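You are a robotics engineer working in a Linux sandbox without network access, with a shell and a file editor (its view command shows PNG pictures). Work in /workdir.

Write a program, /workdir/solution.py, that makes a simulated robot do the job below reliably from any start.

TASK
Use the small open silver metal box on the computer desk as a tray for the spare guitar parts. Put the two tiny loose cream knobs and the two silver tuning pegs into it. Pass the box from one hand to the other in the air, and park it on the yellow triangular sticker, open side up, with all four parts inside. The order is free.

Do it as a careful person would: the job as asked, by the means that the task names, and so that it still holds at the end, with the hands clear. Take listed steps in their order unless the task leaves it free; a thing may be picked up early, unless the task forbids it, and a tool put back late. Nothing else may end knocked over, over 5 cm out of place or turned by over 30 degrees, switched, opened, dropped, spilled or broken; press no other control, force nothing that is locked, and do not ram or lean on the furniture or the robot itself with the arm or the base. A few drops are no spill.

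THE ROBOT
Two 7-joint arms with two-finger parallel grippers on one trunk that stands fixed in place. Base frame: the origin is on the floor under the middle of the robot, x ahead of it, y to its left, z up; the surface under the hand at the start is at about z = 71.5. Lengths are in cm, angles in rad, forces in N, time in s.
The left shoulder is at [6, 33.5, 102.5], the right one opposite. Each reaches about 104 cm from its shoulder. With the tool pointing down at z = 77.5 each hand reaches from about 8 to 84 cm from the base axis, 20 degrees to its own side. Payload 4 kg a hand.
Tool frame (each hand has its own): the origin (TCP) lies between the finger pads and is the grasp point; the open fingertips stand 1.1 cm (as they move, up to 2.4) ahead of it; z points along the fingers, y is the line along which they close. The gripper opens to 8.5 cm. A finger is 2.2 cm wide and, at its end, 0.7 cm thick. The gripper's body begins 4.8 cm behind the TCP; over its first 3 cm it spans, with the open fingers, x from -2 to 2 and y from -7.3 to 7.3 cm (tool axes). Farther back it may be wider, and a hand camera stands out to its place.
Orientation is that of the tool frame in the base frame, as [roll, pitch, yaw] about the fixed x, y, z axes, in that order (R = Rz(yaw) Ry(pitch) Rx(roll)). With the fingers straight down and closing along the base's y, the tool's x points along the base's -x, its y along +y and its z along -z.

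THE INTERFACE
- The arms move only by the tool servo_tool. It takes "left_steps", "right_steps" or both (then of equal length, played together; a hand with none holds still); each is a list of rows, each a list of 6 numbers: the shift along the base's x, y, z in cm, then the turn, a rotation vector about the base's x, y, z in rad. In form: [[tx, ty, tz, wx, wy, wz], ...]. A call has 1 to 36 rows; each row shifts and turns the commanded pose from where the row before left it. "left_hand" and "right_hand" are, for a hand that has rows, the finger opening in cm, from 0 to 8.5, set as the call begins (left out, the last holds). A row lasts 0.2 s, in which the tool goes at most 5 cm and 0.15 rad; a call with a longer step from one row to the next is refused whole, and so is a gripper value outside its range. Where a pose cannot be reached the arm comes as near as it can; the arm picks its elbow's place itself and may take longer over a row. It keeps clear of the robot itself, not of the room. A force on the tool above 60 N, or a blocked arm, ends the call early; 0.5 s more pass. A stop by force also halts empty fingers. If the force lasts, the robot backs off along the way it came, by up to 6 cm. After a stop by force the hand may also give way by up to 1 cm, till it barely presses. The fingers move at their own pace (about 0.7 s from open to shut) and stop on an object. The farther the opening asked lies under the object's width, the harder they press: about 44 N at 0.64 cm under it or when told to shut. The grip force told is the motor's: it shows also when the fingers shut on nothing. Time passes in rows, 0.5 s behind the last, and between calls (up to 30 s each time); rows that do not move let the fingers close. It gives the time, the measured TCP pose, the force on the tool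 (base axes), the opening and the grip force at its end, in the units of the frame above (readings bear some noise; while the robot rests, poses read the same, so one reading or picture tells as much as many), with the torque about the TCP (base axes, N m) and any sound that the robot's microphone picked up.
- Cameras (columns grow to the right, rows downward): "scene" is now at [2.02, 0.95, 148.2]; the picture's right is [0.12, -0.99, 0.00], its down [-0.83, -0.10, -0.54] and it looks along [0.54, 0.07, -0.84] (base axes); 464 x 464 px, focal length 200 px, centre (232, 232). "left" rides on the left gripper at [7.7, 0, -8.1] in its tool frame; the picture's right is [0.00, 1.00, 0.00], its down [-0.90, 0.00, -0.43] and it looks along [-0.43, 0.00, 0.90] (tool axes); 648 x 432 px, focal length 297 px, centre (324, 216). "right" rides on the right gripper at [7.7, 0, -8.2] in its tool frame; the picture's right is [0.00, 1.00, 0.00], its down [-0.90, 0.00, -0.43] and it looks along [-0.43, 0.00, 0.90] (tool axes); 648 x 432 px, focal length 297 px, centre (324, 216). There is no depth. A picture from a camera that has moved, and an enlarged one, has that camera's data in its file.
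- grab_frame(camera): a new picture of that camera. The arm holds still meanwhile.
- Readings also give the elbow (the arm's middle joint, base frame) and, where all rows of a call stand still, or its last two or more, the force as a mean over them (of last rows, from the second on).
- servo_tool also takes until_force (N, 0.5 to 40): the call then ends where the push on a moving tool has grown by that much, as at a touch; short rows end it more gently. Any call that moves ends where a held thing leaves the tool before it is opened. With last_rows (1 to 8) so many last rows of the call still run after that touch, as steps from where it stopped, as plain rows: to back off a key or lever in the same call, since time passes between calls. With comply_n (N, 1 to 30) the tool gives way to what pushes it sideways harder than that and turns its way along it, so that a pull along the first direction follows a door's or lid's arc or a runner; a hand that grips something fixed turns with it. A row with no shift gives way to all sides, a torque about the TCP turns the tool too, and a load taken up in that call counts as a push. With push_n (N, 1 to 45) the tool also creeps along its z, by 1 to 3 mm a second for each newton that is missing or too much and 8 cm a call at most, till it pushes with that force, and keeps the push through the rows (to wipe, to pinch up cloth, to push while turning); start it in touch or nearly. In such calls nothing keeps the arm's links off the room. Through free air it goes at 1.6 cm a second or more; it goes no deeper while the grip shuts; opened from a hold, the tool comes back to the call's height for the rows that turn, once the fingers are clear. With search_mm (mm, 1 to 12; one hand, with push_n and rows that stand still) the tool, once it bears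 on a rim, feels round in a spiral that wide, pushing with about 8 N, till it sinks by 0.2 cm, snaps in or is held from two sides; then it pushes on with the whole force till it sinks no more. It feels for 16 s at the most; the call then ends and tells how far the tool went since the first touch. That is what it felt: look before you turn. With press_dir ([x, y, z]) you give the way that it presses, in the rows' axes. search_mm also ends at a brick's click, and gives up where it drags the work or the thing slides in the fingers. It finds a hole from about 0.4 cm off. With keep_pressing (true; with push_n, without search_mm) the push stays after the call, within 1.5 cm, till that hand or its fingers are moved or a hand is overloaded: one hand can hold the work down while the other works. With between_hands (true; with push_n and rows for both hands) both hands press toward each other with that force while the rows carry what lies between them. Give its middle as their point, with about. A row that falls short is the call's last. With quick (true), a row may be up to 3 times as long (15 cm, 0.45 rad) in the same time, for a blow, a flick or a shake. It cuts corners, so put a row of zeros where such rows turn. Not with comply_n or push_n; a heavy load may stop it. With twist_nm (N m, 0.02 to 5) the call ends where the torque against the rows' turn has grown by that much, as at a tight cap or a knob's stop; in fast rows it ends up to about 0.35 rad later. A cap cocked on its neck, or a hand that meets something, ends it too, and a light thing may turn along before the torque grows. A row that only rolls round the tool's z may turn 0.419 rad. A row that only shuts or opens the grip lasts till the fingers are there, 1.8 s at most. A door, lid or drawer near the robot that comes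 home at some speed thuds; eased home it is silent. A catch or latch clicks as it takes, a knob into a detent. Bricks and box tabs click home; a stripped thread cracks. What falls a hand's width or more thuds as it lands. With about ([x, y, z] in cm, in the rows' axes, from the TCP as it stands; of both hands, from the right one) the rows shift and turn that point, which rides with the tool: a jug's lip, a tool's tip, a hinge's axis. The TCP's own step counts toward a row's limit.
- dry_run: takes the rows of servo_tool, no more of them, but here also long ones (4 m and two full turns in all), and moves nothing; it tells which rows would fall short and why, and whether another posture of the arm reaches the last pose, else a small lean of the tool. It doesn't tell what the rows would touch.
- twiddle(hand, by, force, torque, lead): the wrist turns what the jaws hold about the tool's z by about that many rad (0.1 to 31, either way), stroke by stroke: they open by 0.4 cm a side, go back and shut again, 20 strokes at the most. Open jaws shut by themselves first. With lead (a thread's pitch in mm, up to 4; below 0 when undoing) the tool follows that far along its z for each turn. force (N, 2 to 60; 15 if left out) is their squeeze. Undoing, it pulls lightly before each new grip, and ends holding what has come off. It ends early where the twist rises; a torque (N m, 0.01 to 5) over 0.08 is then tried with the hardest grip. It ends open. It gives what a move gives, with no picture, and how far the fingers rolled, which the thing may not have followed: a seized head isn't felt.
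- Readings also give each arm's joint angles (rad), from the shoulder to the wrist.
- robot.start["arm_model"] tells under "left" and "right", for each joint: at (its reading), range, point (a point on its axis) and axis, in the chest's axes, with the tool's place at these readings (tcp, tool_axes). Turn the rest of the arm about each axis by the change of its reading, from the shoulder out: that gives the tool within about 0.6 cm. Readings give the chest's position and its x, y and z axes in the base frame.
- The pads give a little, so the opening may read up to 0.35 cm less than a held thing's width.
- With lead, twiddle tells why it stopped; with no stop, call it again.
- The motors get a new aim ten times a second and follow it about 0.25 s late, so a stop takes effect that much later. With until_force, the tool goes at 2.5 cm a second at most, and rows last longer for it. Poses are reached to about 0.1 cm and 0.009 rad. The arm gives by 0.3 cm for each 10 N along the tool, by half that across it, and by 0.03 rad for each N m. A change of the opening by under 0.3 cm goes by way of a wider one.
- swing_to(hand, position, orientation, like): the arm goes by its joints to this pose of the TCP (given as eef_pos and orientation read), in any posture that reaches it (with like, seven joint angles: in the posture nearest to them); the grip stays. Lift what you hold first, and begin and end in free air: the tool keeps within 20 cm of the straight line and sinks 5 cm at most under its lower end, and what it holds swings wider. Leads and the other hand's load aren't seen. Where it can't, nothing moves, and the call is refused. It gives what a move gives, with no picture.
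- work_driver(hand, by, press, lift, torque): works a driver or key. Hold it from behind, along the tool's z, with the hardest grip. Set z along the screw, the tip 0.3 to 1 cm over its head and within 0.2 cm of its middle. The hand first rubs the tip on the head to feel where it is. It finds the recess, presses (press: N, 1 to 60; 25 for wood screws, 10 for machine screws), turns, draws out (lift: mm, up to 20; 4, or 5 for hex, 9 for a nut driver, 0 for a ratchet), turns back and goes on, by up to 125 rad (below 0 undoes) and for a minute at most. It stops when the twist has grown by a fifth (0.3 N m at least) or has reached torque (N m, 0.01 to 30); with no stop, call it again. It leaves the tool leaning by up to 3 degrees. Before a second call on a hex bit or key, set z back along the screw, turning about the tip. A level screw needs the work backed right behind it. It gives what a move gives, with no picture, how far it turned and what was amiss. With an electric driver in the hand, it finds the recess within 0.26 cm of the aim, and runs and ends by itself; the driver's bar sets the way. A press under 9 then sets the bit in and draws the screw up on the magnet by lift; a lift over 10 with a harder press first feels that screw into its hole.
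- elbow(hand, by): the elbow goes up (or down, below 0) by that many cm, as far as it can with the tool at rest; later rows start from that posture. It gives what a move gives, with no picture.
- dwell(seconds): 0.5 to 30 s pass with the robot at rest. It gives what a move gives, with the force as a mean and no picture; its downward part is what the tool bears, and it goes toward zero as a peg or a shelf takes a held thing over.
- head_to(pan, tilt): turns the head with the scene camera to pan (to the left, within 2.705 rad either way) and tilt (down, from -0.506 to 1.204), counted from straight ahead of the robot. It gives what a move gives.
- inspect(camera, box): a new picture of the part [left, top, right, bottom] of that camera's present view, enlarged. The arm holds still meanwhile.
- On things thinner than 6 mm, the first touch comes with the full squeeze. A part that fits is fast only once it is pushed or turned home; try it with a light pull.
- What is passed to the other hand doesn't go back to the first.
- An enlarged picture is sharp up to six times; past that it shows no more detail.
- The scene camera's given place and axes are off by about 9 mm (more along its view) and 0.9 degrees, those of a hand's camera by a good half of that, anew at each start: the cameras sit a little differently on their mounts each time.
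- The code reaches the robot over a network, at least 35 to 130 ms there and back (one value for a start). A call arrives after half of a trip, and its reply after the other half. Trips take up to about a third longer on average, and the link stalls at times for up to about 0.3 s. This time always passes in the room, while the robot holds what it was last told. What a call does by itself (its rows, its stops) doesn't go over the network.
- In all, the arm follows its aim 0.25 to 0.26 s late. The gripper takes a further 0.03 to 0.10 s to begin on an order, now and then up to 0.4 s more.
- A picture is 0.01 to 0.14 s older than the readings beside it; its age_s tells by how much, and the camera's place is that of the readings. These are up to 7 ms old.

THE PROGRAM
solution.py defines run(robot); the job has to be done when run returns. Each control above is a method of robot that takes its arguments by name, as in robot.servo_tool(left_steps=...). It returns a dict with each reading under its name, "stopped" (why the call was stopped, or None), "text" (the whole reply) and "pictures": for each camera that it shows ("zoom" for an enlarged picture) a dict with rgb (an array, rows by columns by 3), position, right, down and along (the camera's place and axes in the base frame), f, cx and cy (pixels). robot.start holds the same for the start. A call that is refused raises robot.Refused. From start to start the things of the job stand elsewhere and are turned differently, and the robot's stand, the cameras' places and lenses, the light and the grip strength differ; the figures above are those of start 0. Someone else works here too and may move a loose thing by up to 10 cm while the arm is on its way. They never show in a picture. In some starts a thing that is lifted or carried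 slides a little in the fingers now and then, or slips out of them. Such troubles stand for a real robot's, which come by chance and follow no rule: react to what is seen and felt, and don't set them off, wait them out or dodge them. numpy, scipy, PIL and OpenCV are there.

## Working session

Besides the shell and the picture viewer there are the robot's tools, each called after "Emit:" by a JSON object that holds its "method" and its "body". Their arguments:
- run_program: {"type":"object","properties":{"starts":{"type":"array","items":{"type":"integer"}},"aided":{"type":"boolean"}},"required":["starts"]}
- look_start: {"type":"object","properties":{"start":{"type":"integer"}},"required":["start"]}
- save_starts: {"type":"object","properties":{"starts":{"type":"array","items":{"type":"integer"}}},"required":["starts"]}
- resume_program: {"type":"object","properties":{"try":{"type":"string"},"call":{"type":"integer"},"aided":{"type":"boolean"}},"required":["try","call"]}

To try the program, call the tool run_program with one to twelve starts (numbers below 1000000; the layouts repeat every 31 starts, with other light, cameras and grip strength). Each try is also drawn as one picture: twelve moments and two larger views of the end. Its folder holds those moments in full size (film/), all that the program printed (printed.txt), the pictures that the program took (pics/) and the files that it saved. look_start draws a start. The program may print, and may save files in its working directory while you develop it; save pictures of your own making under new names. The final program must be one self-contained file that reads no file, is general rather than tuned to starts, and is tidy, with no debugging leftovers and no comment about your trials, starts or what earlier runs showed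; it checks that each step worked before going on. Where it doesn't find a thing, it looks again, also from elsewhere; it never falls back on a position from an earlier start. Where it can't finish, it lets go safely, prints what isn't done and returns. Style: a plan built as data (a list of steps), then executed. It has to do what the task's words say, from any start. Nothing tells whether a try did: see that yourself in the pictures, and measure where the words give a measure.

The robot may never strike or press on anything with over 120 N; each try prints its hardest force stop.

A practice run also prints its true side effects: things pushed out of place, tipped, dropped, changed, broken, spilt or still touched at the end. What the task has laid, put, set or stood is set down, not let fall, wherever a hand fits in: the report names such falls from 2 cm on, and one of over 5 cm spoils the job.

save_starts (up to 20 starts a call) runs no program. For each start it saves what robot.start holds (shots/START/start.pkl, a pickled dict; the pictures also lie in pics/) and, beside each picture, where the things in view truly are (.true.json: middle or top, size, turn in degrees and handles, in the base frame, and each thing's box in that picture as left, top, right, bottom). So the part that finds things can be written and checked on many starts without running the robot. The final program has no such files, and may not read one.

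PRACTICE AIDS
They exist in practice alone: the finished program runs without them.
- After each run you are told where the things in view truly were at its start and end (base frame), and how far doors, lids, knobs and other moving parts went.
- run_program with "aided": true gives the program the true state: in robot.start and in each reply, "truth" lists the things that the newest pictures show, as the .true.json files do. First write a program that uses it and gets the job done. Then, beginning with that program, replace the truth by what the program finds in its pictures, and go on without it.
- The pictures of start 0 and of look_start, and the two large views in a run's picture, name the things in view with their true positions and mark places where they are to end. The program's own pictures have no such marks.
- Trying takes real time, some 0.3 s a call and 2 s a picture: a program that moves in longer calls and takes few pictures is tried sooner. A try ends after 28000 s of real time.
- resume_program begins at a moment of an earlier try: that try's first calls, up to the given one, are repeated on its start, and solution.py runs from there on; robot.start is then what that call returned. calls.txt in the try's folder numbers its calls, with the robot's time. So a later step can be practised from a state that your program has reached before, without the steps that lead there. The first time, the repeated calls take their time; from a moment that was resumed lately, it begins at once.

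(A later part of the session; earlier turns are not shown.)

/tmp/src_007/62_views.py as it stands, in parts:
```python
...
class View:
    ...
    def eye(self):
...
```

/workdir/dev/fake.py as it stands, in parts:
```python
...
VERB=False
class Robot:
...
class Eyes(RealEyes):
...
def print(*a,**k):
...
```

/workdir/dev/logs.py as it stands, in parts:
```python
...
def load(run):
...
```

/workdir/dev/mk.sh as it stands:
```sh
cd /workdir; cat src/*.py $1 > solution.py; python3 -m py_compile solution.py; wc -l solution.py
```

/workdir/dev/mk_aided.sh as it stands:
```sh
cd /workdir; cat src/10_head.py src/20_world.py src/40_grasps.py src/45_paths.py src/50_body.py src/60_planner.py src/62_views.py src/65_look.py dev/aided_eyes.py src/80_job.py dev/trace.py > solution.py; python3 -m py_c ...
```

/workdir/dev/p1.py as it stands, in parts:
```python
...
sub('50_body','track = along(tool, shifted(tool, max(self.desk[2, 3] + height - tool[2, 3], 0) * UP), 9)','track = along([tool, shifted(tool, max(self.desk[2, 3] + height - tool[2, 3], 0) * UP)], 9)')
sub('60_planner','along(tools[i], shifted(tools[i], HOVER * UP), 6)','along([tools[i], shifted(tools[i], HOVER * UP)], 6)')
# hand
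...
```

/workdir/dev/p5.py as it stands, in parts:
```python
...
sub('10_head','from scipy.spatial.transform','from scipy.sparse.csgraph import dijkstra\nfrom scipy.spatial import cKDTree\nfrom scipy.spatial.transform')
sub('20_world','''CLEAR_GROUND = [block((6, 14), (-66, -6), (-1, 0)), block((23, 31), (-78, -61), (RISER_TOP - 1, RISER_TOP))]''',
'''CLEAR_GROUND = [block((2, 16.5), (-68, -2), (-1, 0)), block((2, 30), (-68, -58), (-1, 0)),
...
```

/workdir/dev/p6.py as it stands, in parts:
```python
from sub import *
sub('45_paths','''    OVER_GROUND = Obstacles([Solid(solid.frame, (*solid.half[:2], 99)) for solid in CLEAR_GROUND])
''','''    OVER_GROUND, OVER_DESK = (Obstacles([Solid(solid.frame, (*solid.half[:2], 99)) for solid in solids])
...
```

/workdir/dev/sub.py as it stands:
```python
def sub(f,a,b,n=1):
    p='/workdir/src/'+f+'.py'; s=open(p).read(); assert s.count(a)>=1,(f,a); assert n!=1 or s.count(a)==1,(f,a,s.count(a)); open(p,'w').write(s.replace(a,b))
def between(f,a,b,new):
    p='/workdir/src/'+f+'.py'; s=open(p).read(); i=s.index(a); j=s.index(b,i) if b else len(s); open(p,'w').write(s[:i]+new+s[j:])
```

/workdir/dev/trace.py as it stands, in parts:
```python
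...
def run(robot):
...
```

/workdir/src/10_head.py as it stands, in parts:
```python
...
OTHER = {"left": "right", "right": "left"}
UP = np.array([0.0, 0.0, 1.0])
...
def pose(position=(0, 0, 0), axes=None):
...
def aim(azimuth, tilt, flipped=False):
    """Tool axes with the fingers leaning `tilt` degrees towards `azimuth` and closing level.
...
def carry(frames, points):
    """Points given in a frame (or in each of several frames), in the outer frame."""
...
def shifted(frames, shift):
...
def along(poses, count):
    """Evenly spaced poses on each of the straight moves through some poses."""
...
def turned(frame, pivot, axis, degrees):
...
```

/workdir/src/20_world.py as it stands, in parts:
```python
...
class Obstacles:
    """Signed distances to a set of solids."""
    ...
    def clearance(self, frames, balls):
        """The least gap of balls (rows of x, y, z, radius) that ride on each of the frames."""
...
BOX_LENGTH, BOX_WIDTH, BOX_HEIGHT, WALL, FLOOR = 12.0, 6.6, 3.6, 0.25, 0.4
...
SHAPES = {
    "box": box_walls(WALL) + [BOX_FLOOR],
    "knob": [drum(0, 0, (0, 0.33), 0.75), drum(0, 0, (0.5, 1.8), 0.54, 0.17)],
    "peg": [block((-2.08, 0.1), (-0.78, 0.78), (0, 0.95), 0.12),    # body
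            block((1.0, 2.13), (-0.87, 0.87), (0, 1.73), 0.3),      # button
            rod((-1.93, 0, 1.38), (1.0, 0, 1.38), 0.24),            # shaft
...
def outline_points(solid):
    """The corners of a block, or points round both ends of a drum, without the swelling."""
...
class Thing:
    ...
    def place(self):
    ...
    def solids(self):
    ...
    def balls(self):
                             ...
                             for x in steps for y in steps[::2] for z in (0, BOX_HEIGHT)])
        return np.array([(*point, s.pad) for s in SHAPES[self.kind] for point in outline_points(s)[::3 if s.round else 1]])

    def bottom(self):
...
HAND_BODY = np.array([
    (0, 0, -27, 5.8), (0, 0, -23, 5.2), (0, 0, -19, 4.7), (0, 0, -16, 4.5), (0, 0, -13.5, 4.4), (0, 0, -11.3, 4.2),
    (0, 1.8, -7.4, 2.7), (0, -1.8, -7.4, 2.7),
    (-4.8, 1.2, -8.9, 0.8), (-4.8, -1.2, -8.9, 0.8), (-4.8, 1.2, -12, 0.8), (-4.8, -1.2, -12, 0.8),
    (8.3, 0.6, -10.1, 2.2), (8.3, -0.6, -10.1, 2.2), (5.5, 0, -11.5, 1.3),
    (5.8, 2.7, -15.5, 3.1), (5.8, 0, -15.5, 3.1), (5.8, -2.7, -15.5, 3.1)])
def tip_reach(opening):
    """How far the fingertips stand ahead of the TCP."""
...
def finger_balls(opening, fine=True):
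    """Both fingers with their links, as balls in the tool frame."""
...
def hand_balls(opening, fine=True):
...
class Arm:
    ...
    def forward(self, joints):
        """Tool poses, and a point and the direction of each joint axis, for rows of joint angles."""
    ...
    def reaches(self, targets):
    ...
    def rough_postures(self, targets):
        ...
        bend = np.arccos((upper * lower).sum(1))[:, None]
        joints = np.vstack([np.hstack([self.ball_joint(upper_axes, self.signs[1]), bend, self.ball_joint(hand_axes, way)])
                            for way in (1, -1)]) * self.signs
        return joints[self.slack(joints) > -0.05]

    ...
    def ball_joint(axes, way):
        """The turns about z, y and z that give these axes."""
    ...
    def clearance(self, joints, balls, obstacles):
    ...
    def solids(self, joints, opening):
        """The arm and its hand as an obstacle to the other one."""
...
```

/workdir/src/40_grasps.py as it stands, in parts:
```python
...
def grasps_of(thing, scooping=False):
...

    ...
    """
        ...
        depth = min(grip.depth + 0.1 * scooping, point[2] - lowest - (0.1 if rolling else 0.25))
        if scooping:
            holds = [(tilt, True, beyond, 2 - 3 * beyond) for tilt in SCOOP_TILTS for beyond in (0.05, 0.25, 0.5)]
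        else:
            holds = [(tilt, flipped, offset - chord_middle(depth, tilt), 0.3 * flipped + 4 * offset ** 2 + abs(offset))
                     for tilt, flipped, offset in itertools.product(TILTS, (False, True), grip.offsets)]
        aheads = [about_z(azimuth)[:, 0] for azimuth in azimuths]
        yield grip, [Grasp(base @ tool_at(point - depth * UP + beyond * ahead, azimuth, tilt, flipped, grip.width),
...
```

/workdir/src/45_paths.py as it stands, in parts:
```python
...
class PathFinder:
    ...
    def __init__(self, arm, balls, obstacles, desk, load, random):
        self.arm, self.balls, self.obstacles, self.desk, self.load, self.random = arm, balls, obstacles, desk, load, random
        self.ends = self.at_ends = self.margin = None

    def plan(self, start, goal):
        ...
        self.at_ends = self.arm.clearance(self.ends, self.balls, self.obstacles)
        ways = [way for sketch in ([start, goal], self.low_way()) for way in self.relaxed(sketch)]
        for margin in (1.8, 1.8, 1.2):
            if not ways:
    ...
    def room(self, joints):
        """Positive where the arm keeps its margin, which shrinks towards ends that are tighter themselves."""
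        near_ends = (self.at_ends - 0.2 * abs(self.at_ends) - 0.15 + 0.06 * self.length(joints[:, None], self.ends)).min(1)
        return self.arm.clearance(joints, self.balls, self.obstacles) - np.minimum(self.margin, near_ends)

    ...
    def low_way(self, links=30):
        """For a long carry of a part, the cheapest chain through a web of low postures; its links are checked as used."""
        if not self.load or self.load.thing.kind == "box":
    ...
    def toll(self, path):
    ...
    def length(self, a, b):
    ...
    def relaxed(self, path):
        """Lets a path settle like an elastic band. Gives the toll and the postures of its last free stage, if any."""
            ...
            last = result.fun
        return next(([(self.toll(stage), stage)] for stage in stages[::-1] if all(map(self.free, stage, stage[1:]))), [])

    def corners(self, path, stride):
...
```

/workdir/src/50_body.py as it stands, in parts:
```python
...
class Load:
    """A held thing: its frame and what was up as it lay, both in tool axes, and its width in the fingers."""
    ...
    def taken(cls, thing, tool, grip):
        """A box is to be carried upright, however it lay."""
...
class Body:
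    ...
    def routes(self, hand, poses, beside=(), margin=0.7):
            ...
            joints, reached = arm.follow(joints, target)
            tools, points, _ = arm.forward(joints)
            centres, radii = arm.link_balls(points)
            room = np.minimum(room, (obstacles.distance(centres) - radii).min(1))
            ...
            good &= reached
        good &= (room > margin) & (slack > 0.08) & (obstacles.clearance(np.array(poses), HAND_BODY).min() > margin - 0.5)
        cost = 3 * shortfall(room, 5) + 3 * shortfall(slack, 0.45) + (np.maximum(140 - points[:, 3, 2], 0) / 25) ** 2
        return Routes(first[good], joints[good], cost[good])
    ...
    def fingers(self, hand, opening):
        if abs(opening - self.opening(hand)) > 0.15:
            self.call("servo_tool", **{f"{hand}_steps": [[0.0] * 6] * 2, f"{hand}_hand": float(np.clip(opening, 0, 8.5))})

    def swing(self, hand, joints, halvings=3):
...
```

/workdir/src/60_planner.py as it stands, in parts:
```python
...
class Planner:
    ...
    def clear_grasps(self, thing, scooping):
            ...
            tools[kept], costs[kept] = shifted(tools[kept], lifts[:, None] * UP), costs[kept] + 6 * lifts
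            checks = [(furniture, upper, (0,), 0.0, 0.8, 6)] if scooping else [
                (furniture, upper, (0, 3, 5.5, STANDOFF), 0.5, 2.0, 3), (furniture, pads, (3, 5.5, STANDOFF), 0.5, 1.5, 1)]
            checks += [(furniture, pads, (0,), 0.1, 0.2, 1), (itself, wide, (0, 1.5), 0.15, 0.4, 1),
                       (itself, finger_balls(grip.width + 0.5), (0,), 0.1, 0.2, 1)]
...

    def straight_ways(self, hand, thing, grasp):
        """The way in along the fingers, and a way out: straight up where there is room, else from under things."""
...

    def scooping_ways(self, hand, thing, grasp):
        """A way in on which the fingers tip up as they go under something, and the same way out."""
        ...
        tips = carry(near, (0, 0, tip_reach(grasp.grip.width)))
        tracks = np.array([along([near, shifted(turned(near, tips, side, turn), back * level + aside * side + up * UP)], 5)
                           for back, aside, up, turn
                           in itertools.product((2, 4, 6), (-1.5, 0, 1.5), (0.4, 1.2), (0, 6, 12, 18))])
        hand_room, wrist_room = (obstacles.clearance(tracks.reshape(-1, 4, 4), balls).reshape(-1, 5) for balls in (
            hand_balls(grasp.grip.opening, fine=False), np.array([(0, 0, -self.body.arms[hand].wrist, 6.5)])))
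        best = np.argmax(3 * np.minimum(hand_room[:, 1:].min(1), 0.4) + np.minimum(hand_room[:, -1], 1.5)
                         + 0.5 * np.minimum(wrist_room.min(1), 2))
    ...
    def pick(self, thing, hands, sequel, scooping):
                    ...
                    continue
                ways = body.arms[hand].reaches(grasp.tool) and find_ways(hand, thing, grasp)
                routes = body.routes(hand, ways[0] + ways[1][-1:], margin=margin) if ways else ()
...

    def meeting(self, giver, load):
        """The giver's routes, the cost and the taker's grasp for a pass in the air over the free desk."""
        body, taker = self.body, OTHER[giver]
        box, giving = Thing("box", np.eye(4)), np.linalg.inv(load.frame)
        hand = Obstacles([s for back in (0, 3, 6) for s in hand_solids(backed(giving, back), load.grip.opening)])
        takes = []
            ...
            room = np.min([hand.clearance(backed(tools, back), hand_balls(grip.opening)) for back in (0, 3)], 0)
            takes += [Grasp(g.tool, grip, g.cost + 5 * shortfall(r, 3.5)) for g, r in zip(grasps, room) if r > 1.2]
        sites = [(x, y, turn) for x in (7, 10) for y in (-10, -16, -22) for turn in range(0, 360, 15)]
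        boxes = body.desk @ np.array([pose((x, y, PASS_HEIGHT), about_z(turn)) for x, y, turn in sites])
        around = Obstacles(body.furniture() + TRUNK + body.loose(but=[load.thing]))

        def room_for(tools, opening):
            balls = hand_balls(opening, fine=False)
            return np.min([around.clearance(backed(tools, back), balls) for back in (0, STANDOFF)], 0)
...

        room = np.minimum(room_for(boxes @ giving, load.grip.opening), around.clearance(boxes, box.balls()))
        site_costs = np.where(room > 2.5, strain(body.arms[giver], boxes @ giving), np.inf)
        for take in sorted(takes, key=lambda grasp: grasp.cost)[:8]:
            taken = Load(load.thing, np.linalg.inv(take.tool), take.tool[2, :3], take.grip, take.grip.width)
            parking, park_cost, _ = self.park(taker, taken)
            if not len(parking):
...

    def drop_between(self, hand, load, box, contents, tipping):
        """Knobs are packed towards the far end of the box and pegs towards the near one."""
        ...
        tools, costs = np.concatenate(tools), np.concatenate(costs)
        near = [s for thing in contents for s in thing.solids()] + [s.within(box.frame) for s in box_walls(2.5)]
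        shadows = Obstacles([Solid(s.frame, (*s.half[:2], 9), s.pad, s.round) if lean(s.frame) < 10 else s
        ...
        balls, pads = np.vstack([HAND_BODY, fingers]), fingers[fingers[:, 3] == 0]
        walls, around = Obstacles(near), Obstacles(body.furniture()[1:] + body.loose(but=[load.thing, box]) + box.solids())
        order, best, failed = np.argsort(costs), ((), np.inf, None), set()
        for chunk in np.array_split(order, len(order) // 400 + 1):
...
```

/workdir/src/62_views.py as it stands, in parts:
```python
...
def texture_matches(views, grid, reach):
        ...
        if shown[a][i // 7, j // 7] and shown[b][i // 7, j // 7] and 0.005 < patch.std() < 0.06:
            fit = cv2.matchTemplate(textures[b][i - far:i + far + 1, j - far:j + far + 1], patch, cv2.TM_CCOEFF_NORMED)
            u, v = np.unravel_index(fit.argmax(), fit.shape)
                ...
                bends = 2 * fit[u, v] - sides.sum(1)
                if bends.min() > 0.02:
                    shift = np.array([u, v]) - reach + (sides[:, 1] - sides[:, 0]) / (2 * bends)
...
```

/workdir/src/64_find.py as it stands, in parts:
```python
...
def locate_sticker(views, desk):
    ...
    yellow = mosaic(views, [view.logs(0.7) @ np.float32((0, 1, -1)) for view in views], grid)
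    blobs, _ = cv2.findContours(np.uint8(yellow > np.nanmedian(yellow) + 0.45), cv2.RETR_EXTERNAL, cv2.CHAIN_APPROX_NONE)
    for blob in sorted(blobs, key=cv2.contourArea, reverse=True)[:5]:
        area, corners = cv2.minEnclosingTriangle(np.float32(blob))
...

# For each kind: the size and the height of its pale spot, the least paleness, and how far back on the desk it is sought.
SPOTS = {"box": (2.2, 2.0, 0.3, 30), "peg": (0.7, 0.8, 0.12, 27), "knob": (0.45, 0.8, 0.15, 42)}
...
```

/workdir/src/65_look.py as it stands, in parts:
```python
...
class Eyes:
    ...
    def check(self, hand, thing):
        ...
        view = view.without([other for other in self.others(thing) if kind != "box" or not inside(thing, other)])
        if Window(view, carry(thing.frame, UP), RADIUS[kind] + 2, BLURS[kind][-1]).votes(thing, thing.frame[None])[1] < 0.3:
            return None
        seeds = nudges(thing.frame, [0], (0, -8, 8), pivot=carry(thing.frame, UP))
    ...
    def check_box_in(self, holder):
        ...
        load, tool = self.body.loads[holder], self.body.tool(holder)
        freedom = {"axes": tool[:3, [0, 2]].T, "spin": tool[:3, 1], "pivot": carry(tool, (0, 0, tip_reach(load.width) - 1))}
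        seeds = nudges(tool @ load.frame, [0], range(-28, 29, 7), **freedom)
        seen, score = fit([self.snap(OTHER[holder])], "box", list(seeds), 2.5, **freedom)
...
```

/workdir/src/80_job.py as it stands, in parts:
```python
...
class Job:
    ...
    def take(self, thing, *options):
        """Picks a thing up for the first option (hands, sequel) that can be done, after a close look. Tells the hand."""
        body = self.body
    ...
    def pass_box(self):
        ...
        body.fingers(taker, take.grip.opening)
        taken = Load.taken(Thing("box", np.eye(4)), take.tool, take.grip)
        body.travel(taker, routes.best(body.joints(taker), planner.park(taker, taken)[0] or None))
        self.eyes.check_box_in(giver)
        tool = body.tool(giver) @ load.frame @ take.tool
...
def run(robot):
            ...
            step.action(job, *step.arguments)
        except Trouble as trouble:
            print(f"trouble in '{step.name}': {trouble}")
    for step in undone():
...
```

```bash
cd /workdir && cat > /tmp/e.py <<'EOF'
exec(open('/workdir/dev/sub.py').read())
sub('45_paths','''        ways = [way for sketch in ([start, goal], self.low_way()) for way in self.relaxed(sketch)]
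''','''        sketches = [[start, goal]] + [self.low_way() for _ in range(3)]
        ways = [way for sketch in sketches for way in self.relaxed(sketch)]
''')
# long lines
sub('20_world','''        return np.array([(*point, s.pad) for s in SHAPES[self.kind] for point in outline_points(s)[::3 if s.round else 1]])
''','''        return np.array([(*point, solid.pad) for solid in SHAPES[self.kind]
                         for point in outline_points(solid)[::3 if solid.round else 1]])
''')
sub('20_world','''        joints = np.vstack([np.hstack([self.ball_joint(upper_axes, self.signs[1]), bend, self.ball_joint(hand_axes, way)])
                            for way in (1, -1)]) * self.signs
''','''        shoulder = self.ball_joint(upper_axes, self.signs[1])
        joints = self.signs * np.vstack([np.hstack([shoulder, bend, self.ball_joint(hand_axes, way)])
                                         for way in (1, -1)])
''')
sub('45_paths','''        self.arm, self.balls, self.obstacles, self.desk, self.load, self.random = arm, balls, obstacles, desk, load, random
''','''        self.arm, self.balls, self.obstacles = arm, balls, obstacles
        self.desk, self.load, self.random = desk, load, random
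''')
sub('45_paths','''        near_ends = (self.at_ends - 0.2 * abs(self.at_ends) - 0.15 + 0.06 * self.length(joints[:, None], self.ends)).min(1)
''','''        at_ends = self.at_ends - 0.2 * abs(self.at_ends) - 0.15
        near_ends = (at_ends + 0.06 * self.length(joints[:, None], self.ends)).min(1)
''')
sub('45_paths','the cheapest chain through a web of low postures; its links are checked as used.','the cheapest free chain through a random web of low postures, or None.')
sub('45_paths','''        return next(([(self.toll(stage), stage)] for stage in stages[::-1] if all(map(self.free, stage, stage[1:]))), [])
''','''        free = (stage for stage in reversed(stages) if all(map(self.free, stage, stage[1:])))
        return [(self.toll(stage), stage) for stage in itertools.islice(free, 1)]
''')
sub('50_body','''        good &= (room > margin) & (slack > 0.08) & (obstacles.clearance(np.array(poses), HAND_BODY).min() > margin - 0.5)
''','''        hand_room = obstacles.clearance(np.array(poses), HAND_BODY).min()
        good &= (room > margin) & (slack > 0.08) & (hand_room > margin - 0.5)
''')
sub('50_body','            tools, points, _ = arm.forward(joints)\n','            _, points, _ = arm.forward(joints)\n')
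sub('50_body','''            self.call("servo_tool", **{f"{hand}_steps": [[0.0] * 6] * 2, f"{hand}_hand": float(np.clip(opening, 0, 8.5))})
''','''            opening = float(np.clip(opening, 0, 8.5))
            self.call("servo_tool", **{f"{hand}_steps": [[0.0] * 6] * 2, f"{hand}_hand": opening})
''')
sub('60_planner','''            checks = [(furniture, upper, (0,), 0.0, 0.8, 6)] if scooping else [
                (furniture, upper, (0, 3, 5.5, STANDOFF), 0.5, 2.0, 3), (furniture, pads, (3, 5.5, STANDOFF), 0.5, 1.5, 1)]
''','''            if scooping:
                checks = [(furniture, upper, (0,), 0.0, 0.8, 6)]
            else:
                checks = [(furniture, upper, (0, 3, 5.5, STANDOFF), 0.5, 2.0, 3),
                          (furniture, pads, (3, 5.5, STANDOFF), 0.5, 1.5, 1)]
''')
sub('60_planner','''        tracks = np.array([along([near, shifted(turned(near, tips, side, turn), back * level + aside * side + up * UP)], 5)
                           for back, aside, up, turn
                           in itertools.product((2, 4, 6), (-1.5, 0, 1.5), (0.4, 1.2), (0, 6, 12, 18))])
''','''        ends = [shifted(turned(near, tips, side, turn), back * level + aside * side + up * UP)
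                for back, aside, up, turn in itertools.product((2, 4, 6), (-1.5, 0, 1.5), (0.4, 1.2), (0, 6, 12, 18))]
        tracks = np.array([along([near, end], 5) for end in ends])
''')
sub('60_planner','    def straight_ways(self, hand, thing, grasp):','    def straight_ways(self, _hand, thing, grasp):')
between('60_planner','    def drop_between(','        near = [s for thing in contents','''    def drop_poses(self, hand, load, box, tipping):
        """Tool poses that stand a part on the box's floor, tipped by an angle within a range, and their costs.

        Knobs are packed towards the far end of the box and pegs towards the near one.
        """
        held, fingers = load.balls(), finger_balls(load.width + RELEASE)
        natural = np.degrees(np.arccos(np.clip(-load.up[2], -1, 1)))
        outward = np.sign(box.frame[:3, 0] @ (box.place - self.body.arms["right"].shoulder))
        end = outward if load.thing.kind == "knob" else -outward
        spots = np.array([(x, y, FLOOR + 0.1) for x in np.arange(-4.5, 4.6, 0.3) for y in (-1.2, -0.5, 0, 0.5, 1.2)])
        tools, costs = [np.empty((0, 4, 4))], [np.empty(0)]
        for azimuth, tilt, flipped in itertools.product(range(0, 360, 15), {round(natural), 0, 15, 28, 40}, (0, 1)):
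            axes = aim(azimuth, tilt, flipped)
            points = held[:, :3] @ axes.T
            low, high = (points - held[:, 3:]).min(0), (points + held[:, 3:]).max(0)
            origin = -(low + high) / 2
            origin[2] = -min(low[2], (fingers[:, :3] @ axes.T)[:, 2].min() - 0.1)
            tipped = np.degrees(np.arccos(np.clip(axes[2] @ load.up, -1, 1)))
            reached = self.body.arms[hand].reaches(box.frame @ pose(origin + HOVER * UP, axes))
            if tipping[0] <= tipped < tipping[1] and tilt < 60 and reached:
                tools.append(box.frame @ shifted(np.tile(pose(origin, axes), (len(spots), 1, 1)), spots))
                costs.append((tipped / 15) ** 2 + 0.5 * (4 - end * spots[:, 0] + (high[0] - low[0]) / 2))
        return np.concatenate(tools), np.concatenate(costs)

    def drop_between(self, hand, load, box, contents, tipping):
        """The best of those poses at which the part and the fingers fit between the walls and the contents."""
        body = self.body
        held, fingers = load.balls(), finger_balls(load.width + RELEASE)
        tools, costs = self.drop_poses(hand, load, box, tipping)
''')
sub('60_planner','''        walls, around = Obstacles(near), Obstacles(body.furniture()[1:] + body.loose(but=[load.thing, box]) + box.solids())
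''','''        walls = Obstacles(near)
        around = Obstacles(body.furniture()[1:] + body.loose(but=[load.thing, box]) + box.solids())
''')
sub('60_planner','''    def meeting(self, giver, load):
        """The giver's routes, the cost and the taker's grasp for a pass in the air over the free desk."""
        body, taker = self.body, OTHER[giver]
        box, giving = Thing("box", np.eye(4)), np.linalg.inv(load.frame)
        hand = Obstacles(''','''    def takes_beside(self, load):
        """The grasps of a held box, in its frame, that leave room for the hand that holds it, best first."""
        giving = np.linalg.inv(load.frame)
        hand = Obstacles(''')
sub('60_planner','''for g, r in zip(grasps, room) if r > 1.2]
''','''for g, r in zip(grasps, room) if r > 1.2]
        return sorted(takes, key=lambda grasp: grasp.cost)

    def meeting(self, giver, load):
        """The giver's routes, the cost and the taker's grasp for a pass in the air over the free desk."""
        body, taker, giving = self.body, OTHER[giver], np.linalg.inv(load.frame)
''')
sub('60_planner','around.clearance(boxes, box.balls()))','around.clearance(boxes, load.thing.balls()))')
sub('60_planner','for take in sorted(takes, key=lambda grasp: grasp.cost)[:8]:','for take in self.takes_beside(load)[:8]:')
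sub('60_planner','taken = Load(load.thing, np.linalg.inv(take.tool), take.tool[2, :3], take.grip, take.grip.width)\n            parking, park_cost, _ = self.park(taker, taken)',
 'taken = Load.taken(Thing("box", np.eye(4)), take.tool, take.grip)\n            taken.thing = load.thing\n            parking, park_cost, _ = self.park(taker, taken)')
sub('60_planner','taken = Load.taken(Thing("box", np.eye(4)), take.tool, take.grip)\n            taken.thing = load.thing\n            parking, park_cost, _ = self.park(taker, taken)',
 'taken = Load.taken(load.thing, load.thing.frame @ take.tool, take.grip)\n            parking, park_cost, _ = self.park(taker, taken)')
sub('80_job','taken = Load.taken(Thing("box", np.eye(4)), take.tool, take.grip)','taken = Load.taken(load.thing, load.thing.frame @ take.tool, take.grip)')
sub('64_find','''    blobs, _ = cv2.findContours(np.uint8(yellow > np.nanmedian(yellow) + 0.45), cv2.RETR_EXTERNAL, cv2.CHAIN_APPROX_NONE)
''','''    mask = np.uint8(yellow > np.nanmedian(yellow) + 0.45)
    blobs, _ = cv2.findContours(mask, cv2.RETR_EXTERNAL, cv2.CHAIN_APPROX_NONE)
''')
sub('64_find','the least paleness, and how far back on the desk it is sought.','the least paleness, and how far back it is sought.')
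sub('65_look','''        if Window(view, carry(thing.frame, UP), RADIUS[kind] + 2, BLURS[kind][-1]).votes(thing, thing.frame[None])[1] < 0.3:
''','''        window = Window(view, carry(thing.frame, UP), RADIUS[kind] + 2, BLURS[kind][-1])
        _, showing = window.votes(thing, thing.frame[None])
        if showing < 0.3:
''')
sub('65_look','''        freedom = {"axes": tool[:3, [0, 2]].T, "spin": tool[:3, 1], "pivot": carry(tool, (0, 0, tip_reach(load.width) - 1))}
''','''        pads = carry(tool, (0, 0, tip_reach(load.width) - 1))
        freedom = {"axes": tool[:3, [0, 2]].T, "spin": tool[:3, 1], "pivot": pads}
''')
sub('80_job','Picks a thing up for the first option (hands, sequel) that can be done, after a close look. Tells the hand.','Picks a thing up, after a close look, for the first option (hands, sequel) that works; tells the hand.')
between('62_views','            fit = cv2.matchTemplate','                if bends.min()','''            area = textures[b][i - far:i + far + 1, j - far:j + far + 1]
            likeness = cv2.matchTemplate(area, patch, cv2.TM_CCOEFF_NORMED)
            u, v = np.unravel_index(likeness.argmax(), likeness.shape)
            if likeness[u, v] > 0.7 and 0 < min(u, v) and max(u, v) < 2 * reach:
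                sides = np.array([likeness[u - 1:u + 2:2, v], likeness[u, v - 1:v + 2:2]])
                bends = 2 * likeness[u, v] - sides.sum(1)
''')
import re
p='/workdir/src/63_fit.py'; s=open(p).read(); s=re.sub(r'(?<=[ (])along(?=[ ,)\]])(?! (the|two))','ahead',s); open(p,'w').write(s)
sub('80_job','''        except Trouble as trouble:
            print(f"trouble in''','''        except Exception as trouble:    # whatever goes wrong, the plan must still reach its last step
            print(f"trouble in''')
EOF
python3 /tmp/e.py; sh dev/mk.sh; python3 dev/lint.py; grep -n "ahead" src/63_fit.py; cat dev/fake.py | tail -30
```

```text
2238 solution.py
unused top ['run']
unused def run
unused local straight_ways {'_hand'}
attrs never read set()
blank runs []
17:    ahead = unit(UP - eye)
18:    right = unit(np.cross(ahead, (0.31, 0.53, 0.79)))
19:    across = np.array([right, np.cross(ahead, right)])
24:        flat = (cloud - eye) @ across.T / ((cloud - eye) @ ahead)[:, None] * np.linalg.norm(eye)
41:        pixel, ahead = blur / 1.5, unit(place - view.eye)
42:        right = unit(np.cross(view.frame[:3, 1], ahead))
43:        down = np.cross(ahead, right)
48:                         pose(view.eye, np.column_stack([right, down, ahead])))
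        b.things=[box]+pegs+knobs; t=g('triangle sticker')[0]; b.sticker=np.array([*t['centre'][:2],71.5])-1.5*about_z(t['yaw'])[:,1]
        print(f'  survey t{b.robot.t:.0f} cpu{time.process_time()-T0:.0f}')
    def check(s,h,t): t.views=[1]; return True
    def check_box_in(s,*a): pass
    def check_stowed(s,h,p,b): p.views=[1]
exec(open('/workdir/src/80_job.py').read())
_co=Job.close_on
def co(self,hand,thing,way,grip):
    self.body.robot.shut=grip.width; print(f'  {hand[0]} takes {thing.kind} w{grip.width} {desc(way[-1])}',end=';'); _co(self,hand,thing,way,grip)
Job.close_on=co
def risk(tr):
    P=np.vstack([np.linspace(a,b,int(np.linalg.norm(b-a))+2)[:-1] for a,b in zip(tr,tr[1:])]); N=np.random.default_rng(0).normal(size=(200,2))
    h=np.maximum(P[:,2]-ground(P)[:,2],0); Q=P[:,None,:2]+N*(.5+.35*h)[:,None,None]; x,y=Q[...,0],Q[...,1]
    off=((x<0)|(y>0)).mean(); kb=((x>17.3)&(y>-56.3)&(y<-10.5)).mean(); RISK.append((off*len(P),kb*len(P),len(P)))
    return f' off{off:.2f} kb{kb:.2f} h{h.mean():.1f} len{len(P)}'
RISK=[]
_lg=Job.let_go
def lg(self,hand,o):
    t=self.body.loads[hand].thing; _lg(self,hand,o); r=self.body.robot; loc=np.linalg.inv(self.body.desk if t.kind=='box' else self.body.known('box')[0].frame)@t.frame
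    tr=np.array([p for k,p in r.track]); r.track=[]; G=Obstacles(CLEAR_GROUND).distance(tr)
    print(f' > {desc(self.body.tool(hand))} {loc[:3,3]} yaw{heading(loc[:3,0]):.0f} lean{lean(loc):.0f} risk{risk(tr)} t{r.t:.0f} n{r.n} cpu{time.process_time()-T0:.0f}',flush=True)
Job.let_go=lg
_p=print
def print(*a,**k):
    if a and str(a[0]).startswith('the box stands'): return
    _p(*a,**k)
if __name__=='__main__':
    VERB='-v' in sys.argv
    for n in[int(a) for a in sys.argv[1:] if a!='-v']:
        T0=time.process_time(); print('start',n); r=Robot(n); run(r); print('  risk cm',np.sum(RISK,0)); RISK.clear(); print(f'  END {n} t{r.t:.0f} hi{r.hi:.0f} back{r.back:.0f} cpu{time.process_time()-T0:.0f}')
```

```bash
cd /workdir && cat > /tmp/e.py <<'EOF'
exec(open('/workdir/dev/sub.py').read())
sub('60_planner','def straight_ways(self, _hand, thing, grasp):','def straight_ways(self, thing, grasp):')
sub('60_planner','def scooping_ways(self, hand, thing, grasp):','def scooping_ways(self, thing, grasp):')
sub('60_planner','''        hand_room, wrist_room = (obstacles.clearance(tracks.reshape(-1, 4, 4), balls).reshape(-1, 5) for balls in (
            hand_balls(grasp.grip.opening, fine=False), np.array([(0, 0, -self.body.arms[hand].wrist, 6.5)])))
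''','''        wrist = np.array([(0, 0, -self.body.arms["right"].wrist, 6.5)])
        hand_room, wrist_room = (obstacles.clearance(tracks.reshape(-1, 4, 4), balls).reshape(-1, 5)
                                 for balls in (hand_balls(grasp.grip.opening, fine=False), wrist))
''')
sub('60_planner','find_ways(hand, thing, grasp)','find_ways(thing, grasp)')
EOF
python3 /tmp/e.py; cd dev; export OMP_NUM_THREADS=1; (python3 fake.py 4 8 17 > /tmp/o1 2>&1 & python3 fake.py 16 13 10 > /tmp/o2 2>&1; wait); cut -c1-170 /tmp/o1 /tmp/o2 | grep -v survey
```

```text
start 4
  r takes box w0.25 az   1 t28 ;  l takes box w6.6 az -75 t28 ; > az  15 t28  [  7. -22.   6.] yaw105 lean0 risk off0.02 kb0.00 h3.2 len27 t106 n43 cpu21
 > az  48 t28  [ 8.8 -4.5 -1. ] yaw-132 lean0 risk off0.00 kb0.00 h3.8 len36 t136 n56 cpu24
  r takes knob w1.1 az -30 t28 ; > az   6 t28  [17.2 15.9 -1. ] yaw168 lean0 risk off0.00 kb0.35 h12.5 len98 t185 n83 cpu50
  l takes knob w1.1 az   0 t20 ; > az  48 t20  [-3.9 -0.   0.5] yaw-144 lean0 risk off0.04 kb0.00 h4.7 len35 t222 n101 cpu74
  r takes knob w1.1 az -50 t48F; > az  48 t48F [-1.5  0.   1.1] yaw-130 lean0 risk off0.00 kb0.39 h9.9 len101 t283 n130 cpu98
  l takes peg w0.6 az   0 t 0 ; > az 152 t 0  [3.3 0.  0.5] yaw-72 lean0 risk off0.00 kb0.00 h5.6 len22 t318 n147 cpu105
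  l takes peg w0.6 az  10 t48 ; > az -42 t48  [0.6 0.  0.5] yaw-64 lean0 risk off0.01 kb0.00 h4.5 len78 t369 n172 cpu127
  risk cm [  3.5  74.5 397. ]
  END 4 t386 hi120 back26 cpu127
start 8
  r takes box w6.6 az -82 t28 ;  l takes box w6.6 az-135 t10 ; > az  45 t28  [ 10. -16.   6.] yaw-135 lean0 risk off0.12 kb0.00 h3.3 len43 t94 n36 cpu11
 > az-121 t10  [13.6 -6.8 -1. ] yaw-121 lean0 risk off0.00 kb0.00 h3.5 len13 t118 n47 cpu13
  l takes knob w1.1 az -70 t48 ; > az  59 t40  [-3.9 -0.   0.5] yaw-110 lean8 risk off0.00 kb0.12 h4.9 len100 t172 n78 cpu38
  r takes knob w1.1 az -40 t35 ; > az  59 t35  [-1.5 -0.   0.5] yaw-140 lean0 risk off0.00 kb0.20 h4.2 len118 t245 n114 cpu66
  l takes peg w0.6 az   0 t 0 ; > az  53 t 0  [ 3.3 -0.   0.5] yaw82 lean0 risk off0.00 kb0.00 h4.5 len28 t278 n131 cpu71
  l takes peg w0.6 az  20 t28 ; > az 134 t28  [ 0.6 -0.   0.5] yaw-87 lean0 risk off0.01 kb0.00 h4.1 len75 t331 n158 cpu97
  risk cm [  6.1  36.2 377. ]
  END 8 t349 hi114 back23 cpu97
start 17
  r takes box w6.6 az -66 t20 ;  l takes box w6.6 az-135 t20 ; > az  45 t20  [  7. -22.   6.] yaw-135 lean0 risk off0.00 kb0.00 h4.6 len13 t106 n34 cpu17
 > az  57 t20  [ 8.  -9.2 -1. ] yaw57 lean0 risk off0.00 kb0.00 h3.7 len20 t133 n44 cpu22
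  r takes knob w1.1 az -70 t48 ; > az  57 t40  [3.9 0.  0.5] yaw70 lean8 risk off0.00 kb0.19 h4.2 len107 t187 n71 cpu45
  r takes knob w1.1 az -40 t28 ; > az  57 t28  [ 1.5 -0.   0.5] yaw40 lean0 risk off0.00 kb0.23 h4.4 len108 t235 n100 cpu70
  l takes peg w0.6 az   0 t 0 ; > az-111 t 0  [-3.3 -0.   0.5] yaw116 lean0 risk off0.01 kb0.00 h5.0 len27 t274 n116 cpu78
  l takes peg w0.6 az  20 t28 ; > az  57 t28  [-0.3 -0.5  0.5] yaw-89 lean0 risk off0.01 kb0.00 h4.2 len55 t305 n135 cpu100
  risk cm [  1.   45.5 330. ]
  END 17 t319 hi114 back26 cpu100
start 16
  r takes box w0.25 az   5 t35 ;  l takes box w6.6 az 150 t20 ; > az  60 t35  [  7. -22.   6.] yaw-30 lean0 risk off0.00 kb0.00 h3.3 len21 t108 n40 cpu16
 > az-124 t20  [  5.5 -10.7  -1. ] yaw56 lean0 risk off0.00 kb0.00 h3.2 len17 t133 n50 cpu20
  r takes knob w1.1 az -60 t42 ; > az  56 t40  [3.9 0.  0.5] yaw60 lean2 risk off0.00 kb0.33 h11.3 len106 t184 n79 cpu47
  r takes knob w1.1 az -40 t35 ; > az  56 t35  [ 1.5 -0.   0.5] yaw40 lean0 risk off0.00 kb0.47 h9.8 len103 t230 n110 cpu67
  l takes peg w0.6 az   0 t 0 ; > az-124 t 0  [-3.3  0.   0.5] yaw-98 lean0 risk off0.01 kb0.00 h5.1 len21 t270 n128 cpu70
  l takes peg w0.6 az  30 t42 ; > az -49 t42  [-0.6  0.   0.5] yaw88 lean0 risk off0.01 kb0.00 h3.8 len76 t319 n154 cpu102
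  risk cm [  1.5  83.8 344. ]
  END 16 t349 hi128 back26 cpu102
start 13
  r takes box w6.6 az -95 t10 ;  l takes box w6.6 az-135 t28 ; > az  45 t10  [  7. -22.   6.] yaw45 lean0 risk off0.00 kb0.00 h4.1 len13 t99 n32 cpu14
 > az  61 t28  [ 5.  -3.4 -1. ] yaw-119 lean0 risk off0.02 kb0.00 h3.7 len20 t126 n42 cpu16
  r takes knob w1.1 az -70 t48 ; > az  61 t40  [-3.9 -0.   0.5] yaw-110 lean8 risk off0.03 kb0.16 h3.8 len119 t184 n73 cpu37
  r takes knob w1.1 az -40 t35 ; > az  61 t35  [-1.5  0.   0.5] yaw-140 lean0 risk off0.01 kb0.19 h4.3 len114 t239 n106 cpu59
  l takes peg w0.6 az   0 t 0 ; > az-119 t 0  [3.3 0.  0.5] yaw89 lean0 risk off0.02 kb0.00 h5.5 len23 t276 n123 cpu66
  l takes peg w0.6 az -70 t10 ; > az   1 t15  [0.9 0.1 0.7] yaw-90 lean5 risk off0.02 kb0.00 h4.7 len83 t330 n151 cpu105
  risk cm [  7.2  40.6 372. ]
  END 13 t343 hi116 back26 cpu106
start 10
  r takes box w6.6 az-119 t10 ;  l takes box w6.6 az-150 t28 ; > az  30 t10  [ 10. -22.   6.] yaw-150 lean0 risk off0.00 kb0.00 h4.2 len9 t92 n31 cpu31
 > az  51 t28  [13.6 -6.8 -1. ] yaw51 lean0 risk off0.00 kb0.00 h3.6 len25 t120 n42 cpu34
  r takes knob w1.1 az -70 t48 ; > az  51 t40  [3.9 0.  0.5] yaw70 lean8 risk off0.00 kb0.05 h5.1 len100 t173 n72 cpu56
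  r takes knob w1.1 az -40 t28 ; > az  51 t28  [1.5 0.  0.5] yaw40 lean0 risk off0.00 kb0.22 h4.4 len100 t223 n103 cpu78
  l takes peg w0.6 az   0 t 0 ; > az-153 t 0  [-3.3  0.   0.5] yaw91 lean0 risk off0.01 kb0.00 h4.9 len18 t256 n118 cpu96
  l takes peg w0.6 az-150 t28 ; > az 141 t28  [-0.6 -0.   0.5] yaw98 lean0 risk off0.00 kb0.00 h4.2 len47 t284 n135 cpu115
  risk cm [  0.6  26.9 299. ]
  END 10 t304 hi116 back26 cpu116
```

```bash
cd /workdir/dev; export OMP_NUM_THREADS=1; cat > /tmp/a.py <<'EOF'
exec(open('/workdir/dev/fake.py').read().split("if __name__")[0])
_s=Eyes.survey
def sv(s):
    _s(s); b=s.body; p=max(b.known('peg'),key=lambda t:t.place[1]); p.frame[:3,3]=b.sticker+(1,-2,0)
Eyes.survey=sv; VERB=False
T0=time.process_time(); r=Robot(int(sys.argv[1])); run(r)
EOF
(python3 /tmp/a.py 0 > /tmp/o1 2>&1 & python3 /tmp/a.py 12 > /tmp/o2 2>&1; wait); cut -c1-110 /tmp/o1 /tmp/o2; cd ..; sh dev/mk.sh dev/trace.py
```

```text
  survey t58 cpu5
  l takes peg w0.6 az   0 t 0 ; > az -70 t 0  [11.7  5.3 -1. ] yaw0 lean0 risk off0.00 kb0.00 h3.5 len20 t92 n
  r takes box w6.6 az-128 t10 ;  l takes box w6.6 az-135 t28 ; > az  45 t10  [  7. -22.   6.] yaw-135 lean0 ri
 > az  59 t28  [ 7.6 -4.9 -1. ] yaw59 lean0 risk off0.00 kb0.00 h3.4 len23 t169 n59 cpu23
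  r takes knob w1.1 az -70 t48 ; > az  59 t40  [3.9 0.  0.5] yaw70 lean8 risk off0.02 kb0.20 h4.4 len99 t228 n
  r takes knob w1.1 az -40 t35 ; > az  59 t35  [1.5 0.  0.5] yaw40 lean0 risk off0.00 kb0.22 h4.2 len104 t278 
  l takes peg w0.6 az   0 t 0 ; > az-136 t 0  [-3.3 -0.   0.5] yaw107 lean0 risk off0.00 kb0.00 h5.5 len21 t31
  l takes peg w0.6 az  30 t42 ; > az  59 t42  [-0.6  0.5  0.5] yaw85 lean0 risk off0.01 kb0.00 h4.1 len73 t357
  survey t61 cpu5
  l takes peg w0.6 az   0 t 0 ; > az -13 t 0  [-13.8   0.9  -1. ] yaw157 lean0 risk off0.00 kb0.00 h3.6 len20 
  r takes box w6.6 az-106 t10 ;  l takes box w6.6 az-135 t28 ; > az  45 t10  [  7. -22.   6.] yaw45 lean0 risk
 > az  60 t28  [ 5.9 -5.7 -1. ] yaw-120 lean0 risk off0.00 kb0.00 h3.3 len24 t174 n62 cpu20
  r takes knob w1.1 az -70 t48 ; > az  60 t40  [-3.9 -0.   0.5] yaw-110 lean8 risk off0.01 kb0.20 h4.0 len104 
  r takes knob w1.1 az -40 t35 ; > az  60 t35  [-1.5  0.   0.5] yaw-140 lean0 risk off0.00 kb0.19 h4.0 len124 
  l takes peg w0.6 az   0 t 0 ; > az-112 t 0  [3.3 0.  0.5] yaw-74 lean0 risk off0.01 kb0.00 h5.3 len24 t318 n
  l takes peg w0.6 az   0 t20 ; > az 135 t20  [0.6 0.  0.5] yaw-68 lean0 risk off0.01 kb0.00 h4.1 len67 t356 n
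2304 solution.py
```

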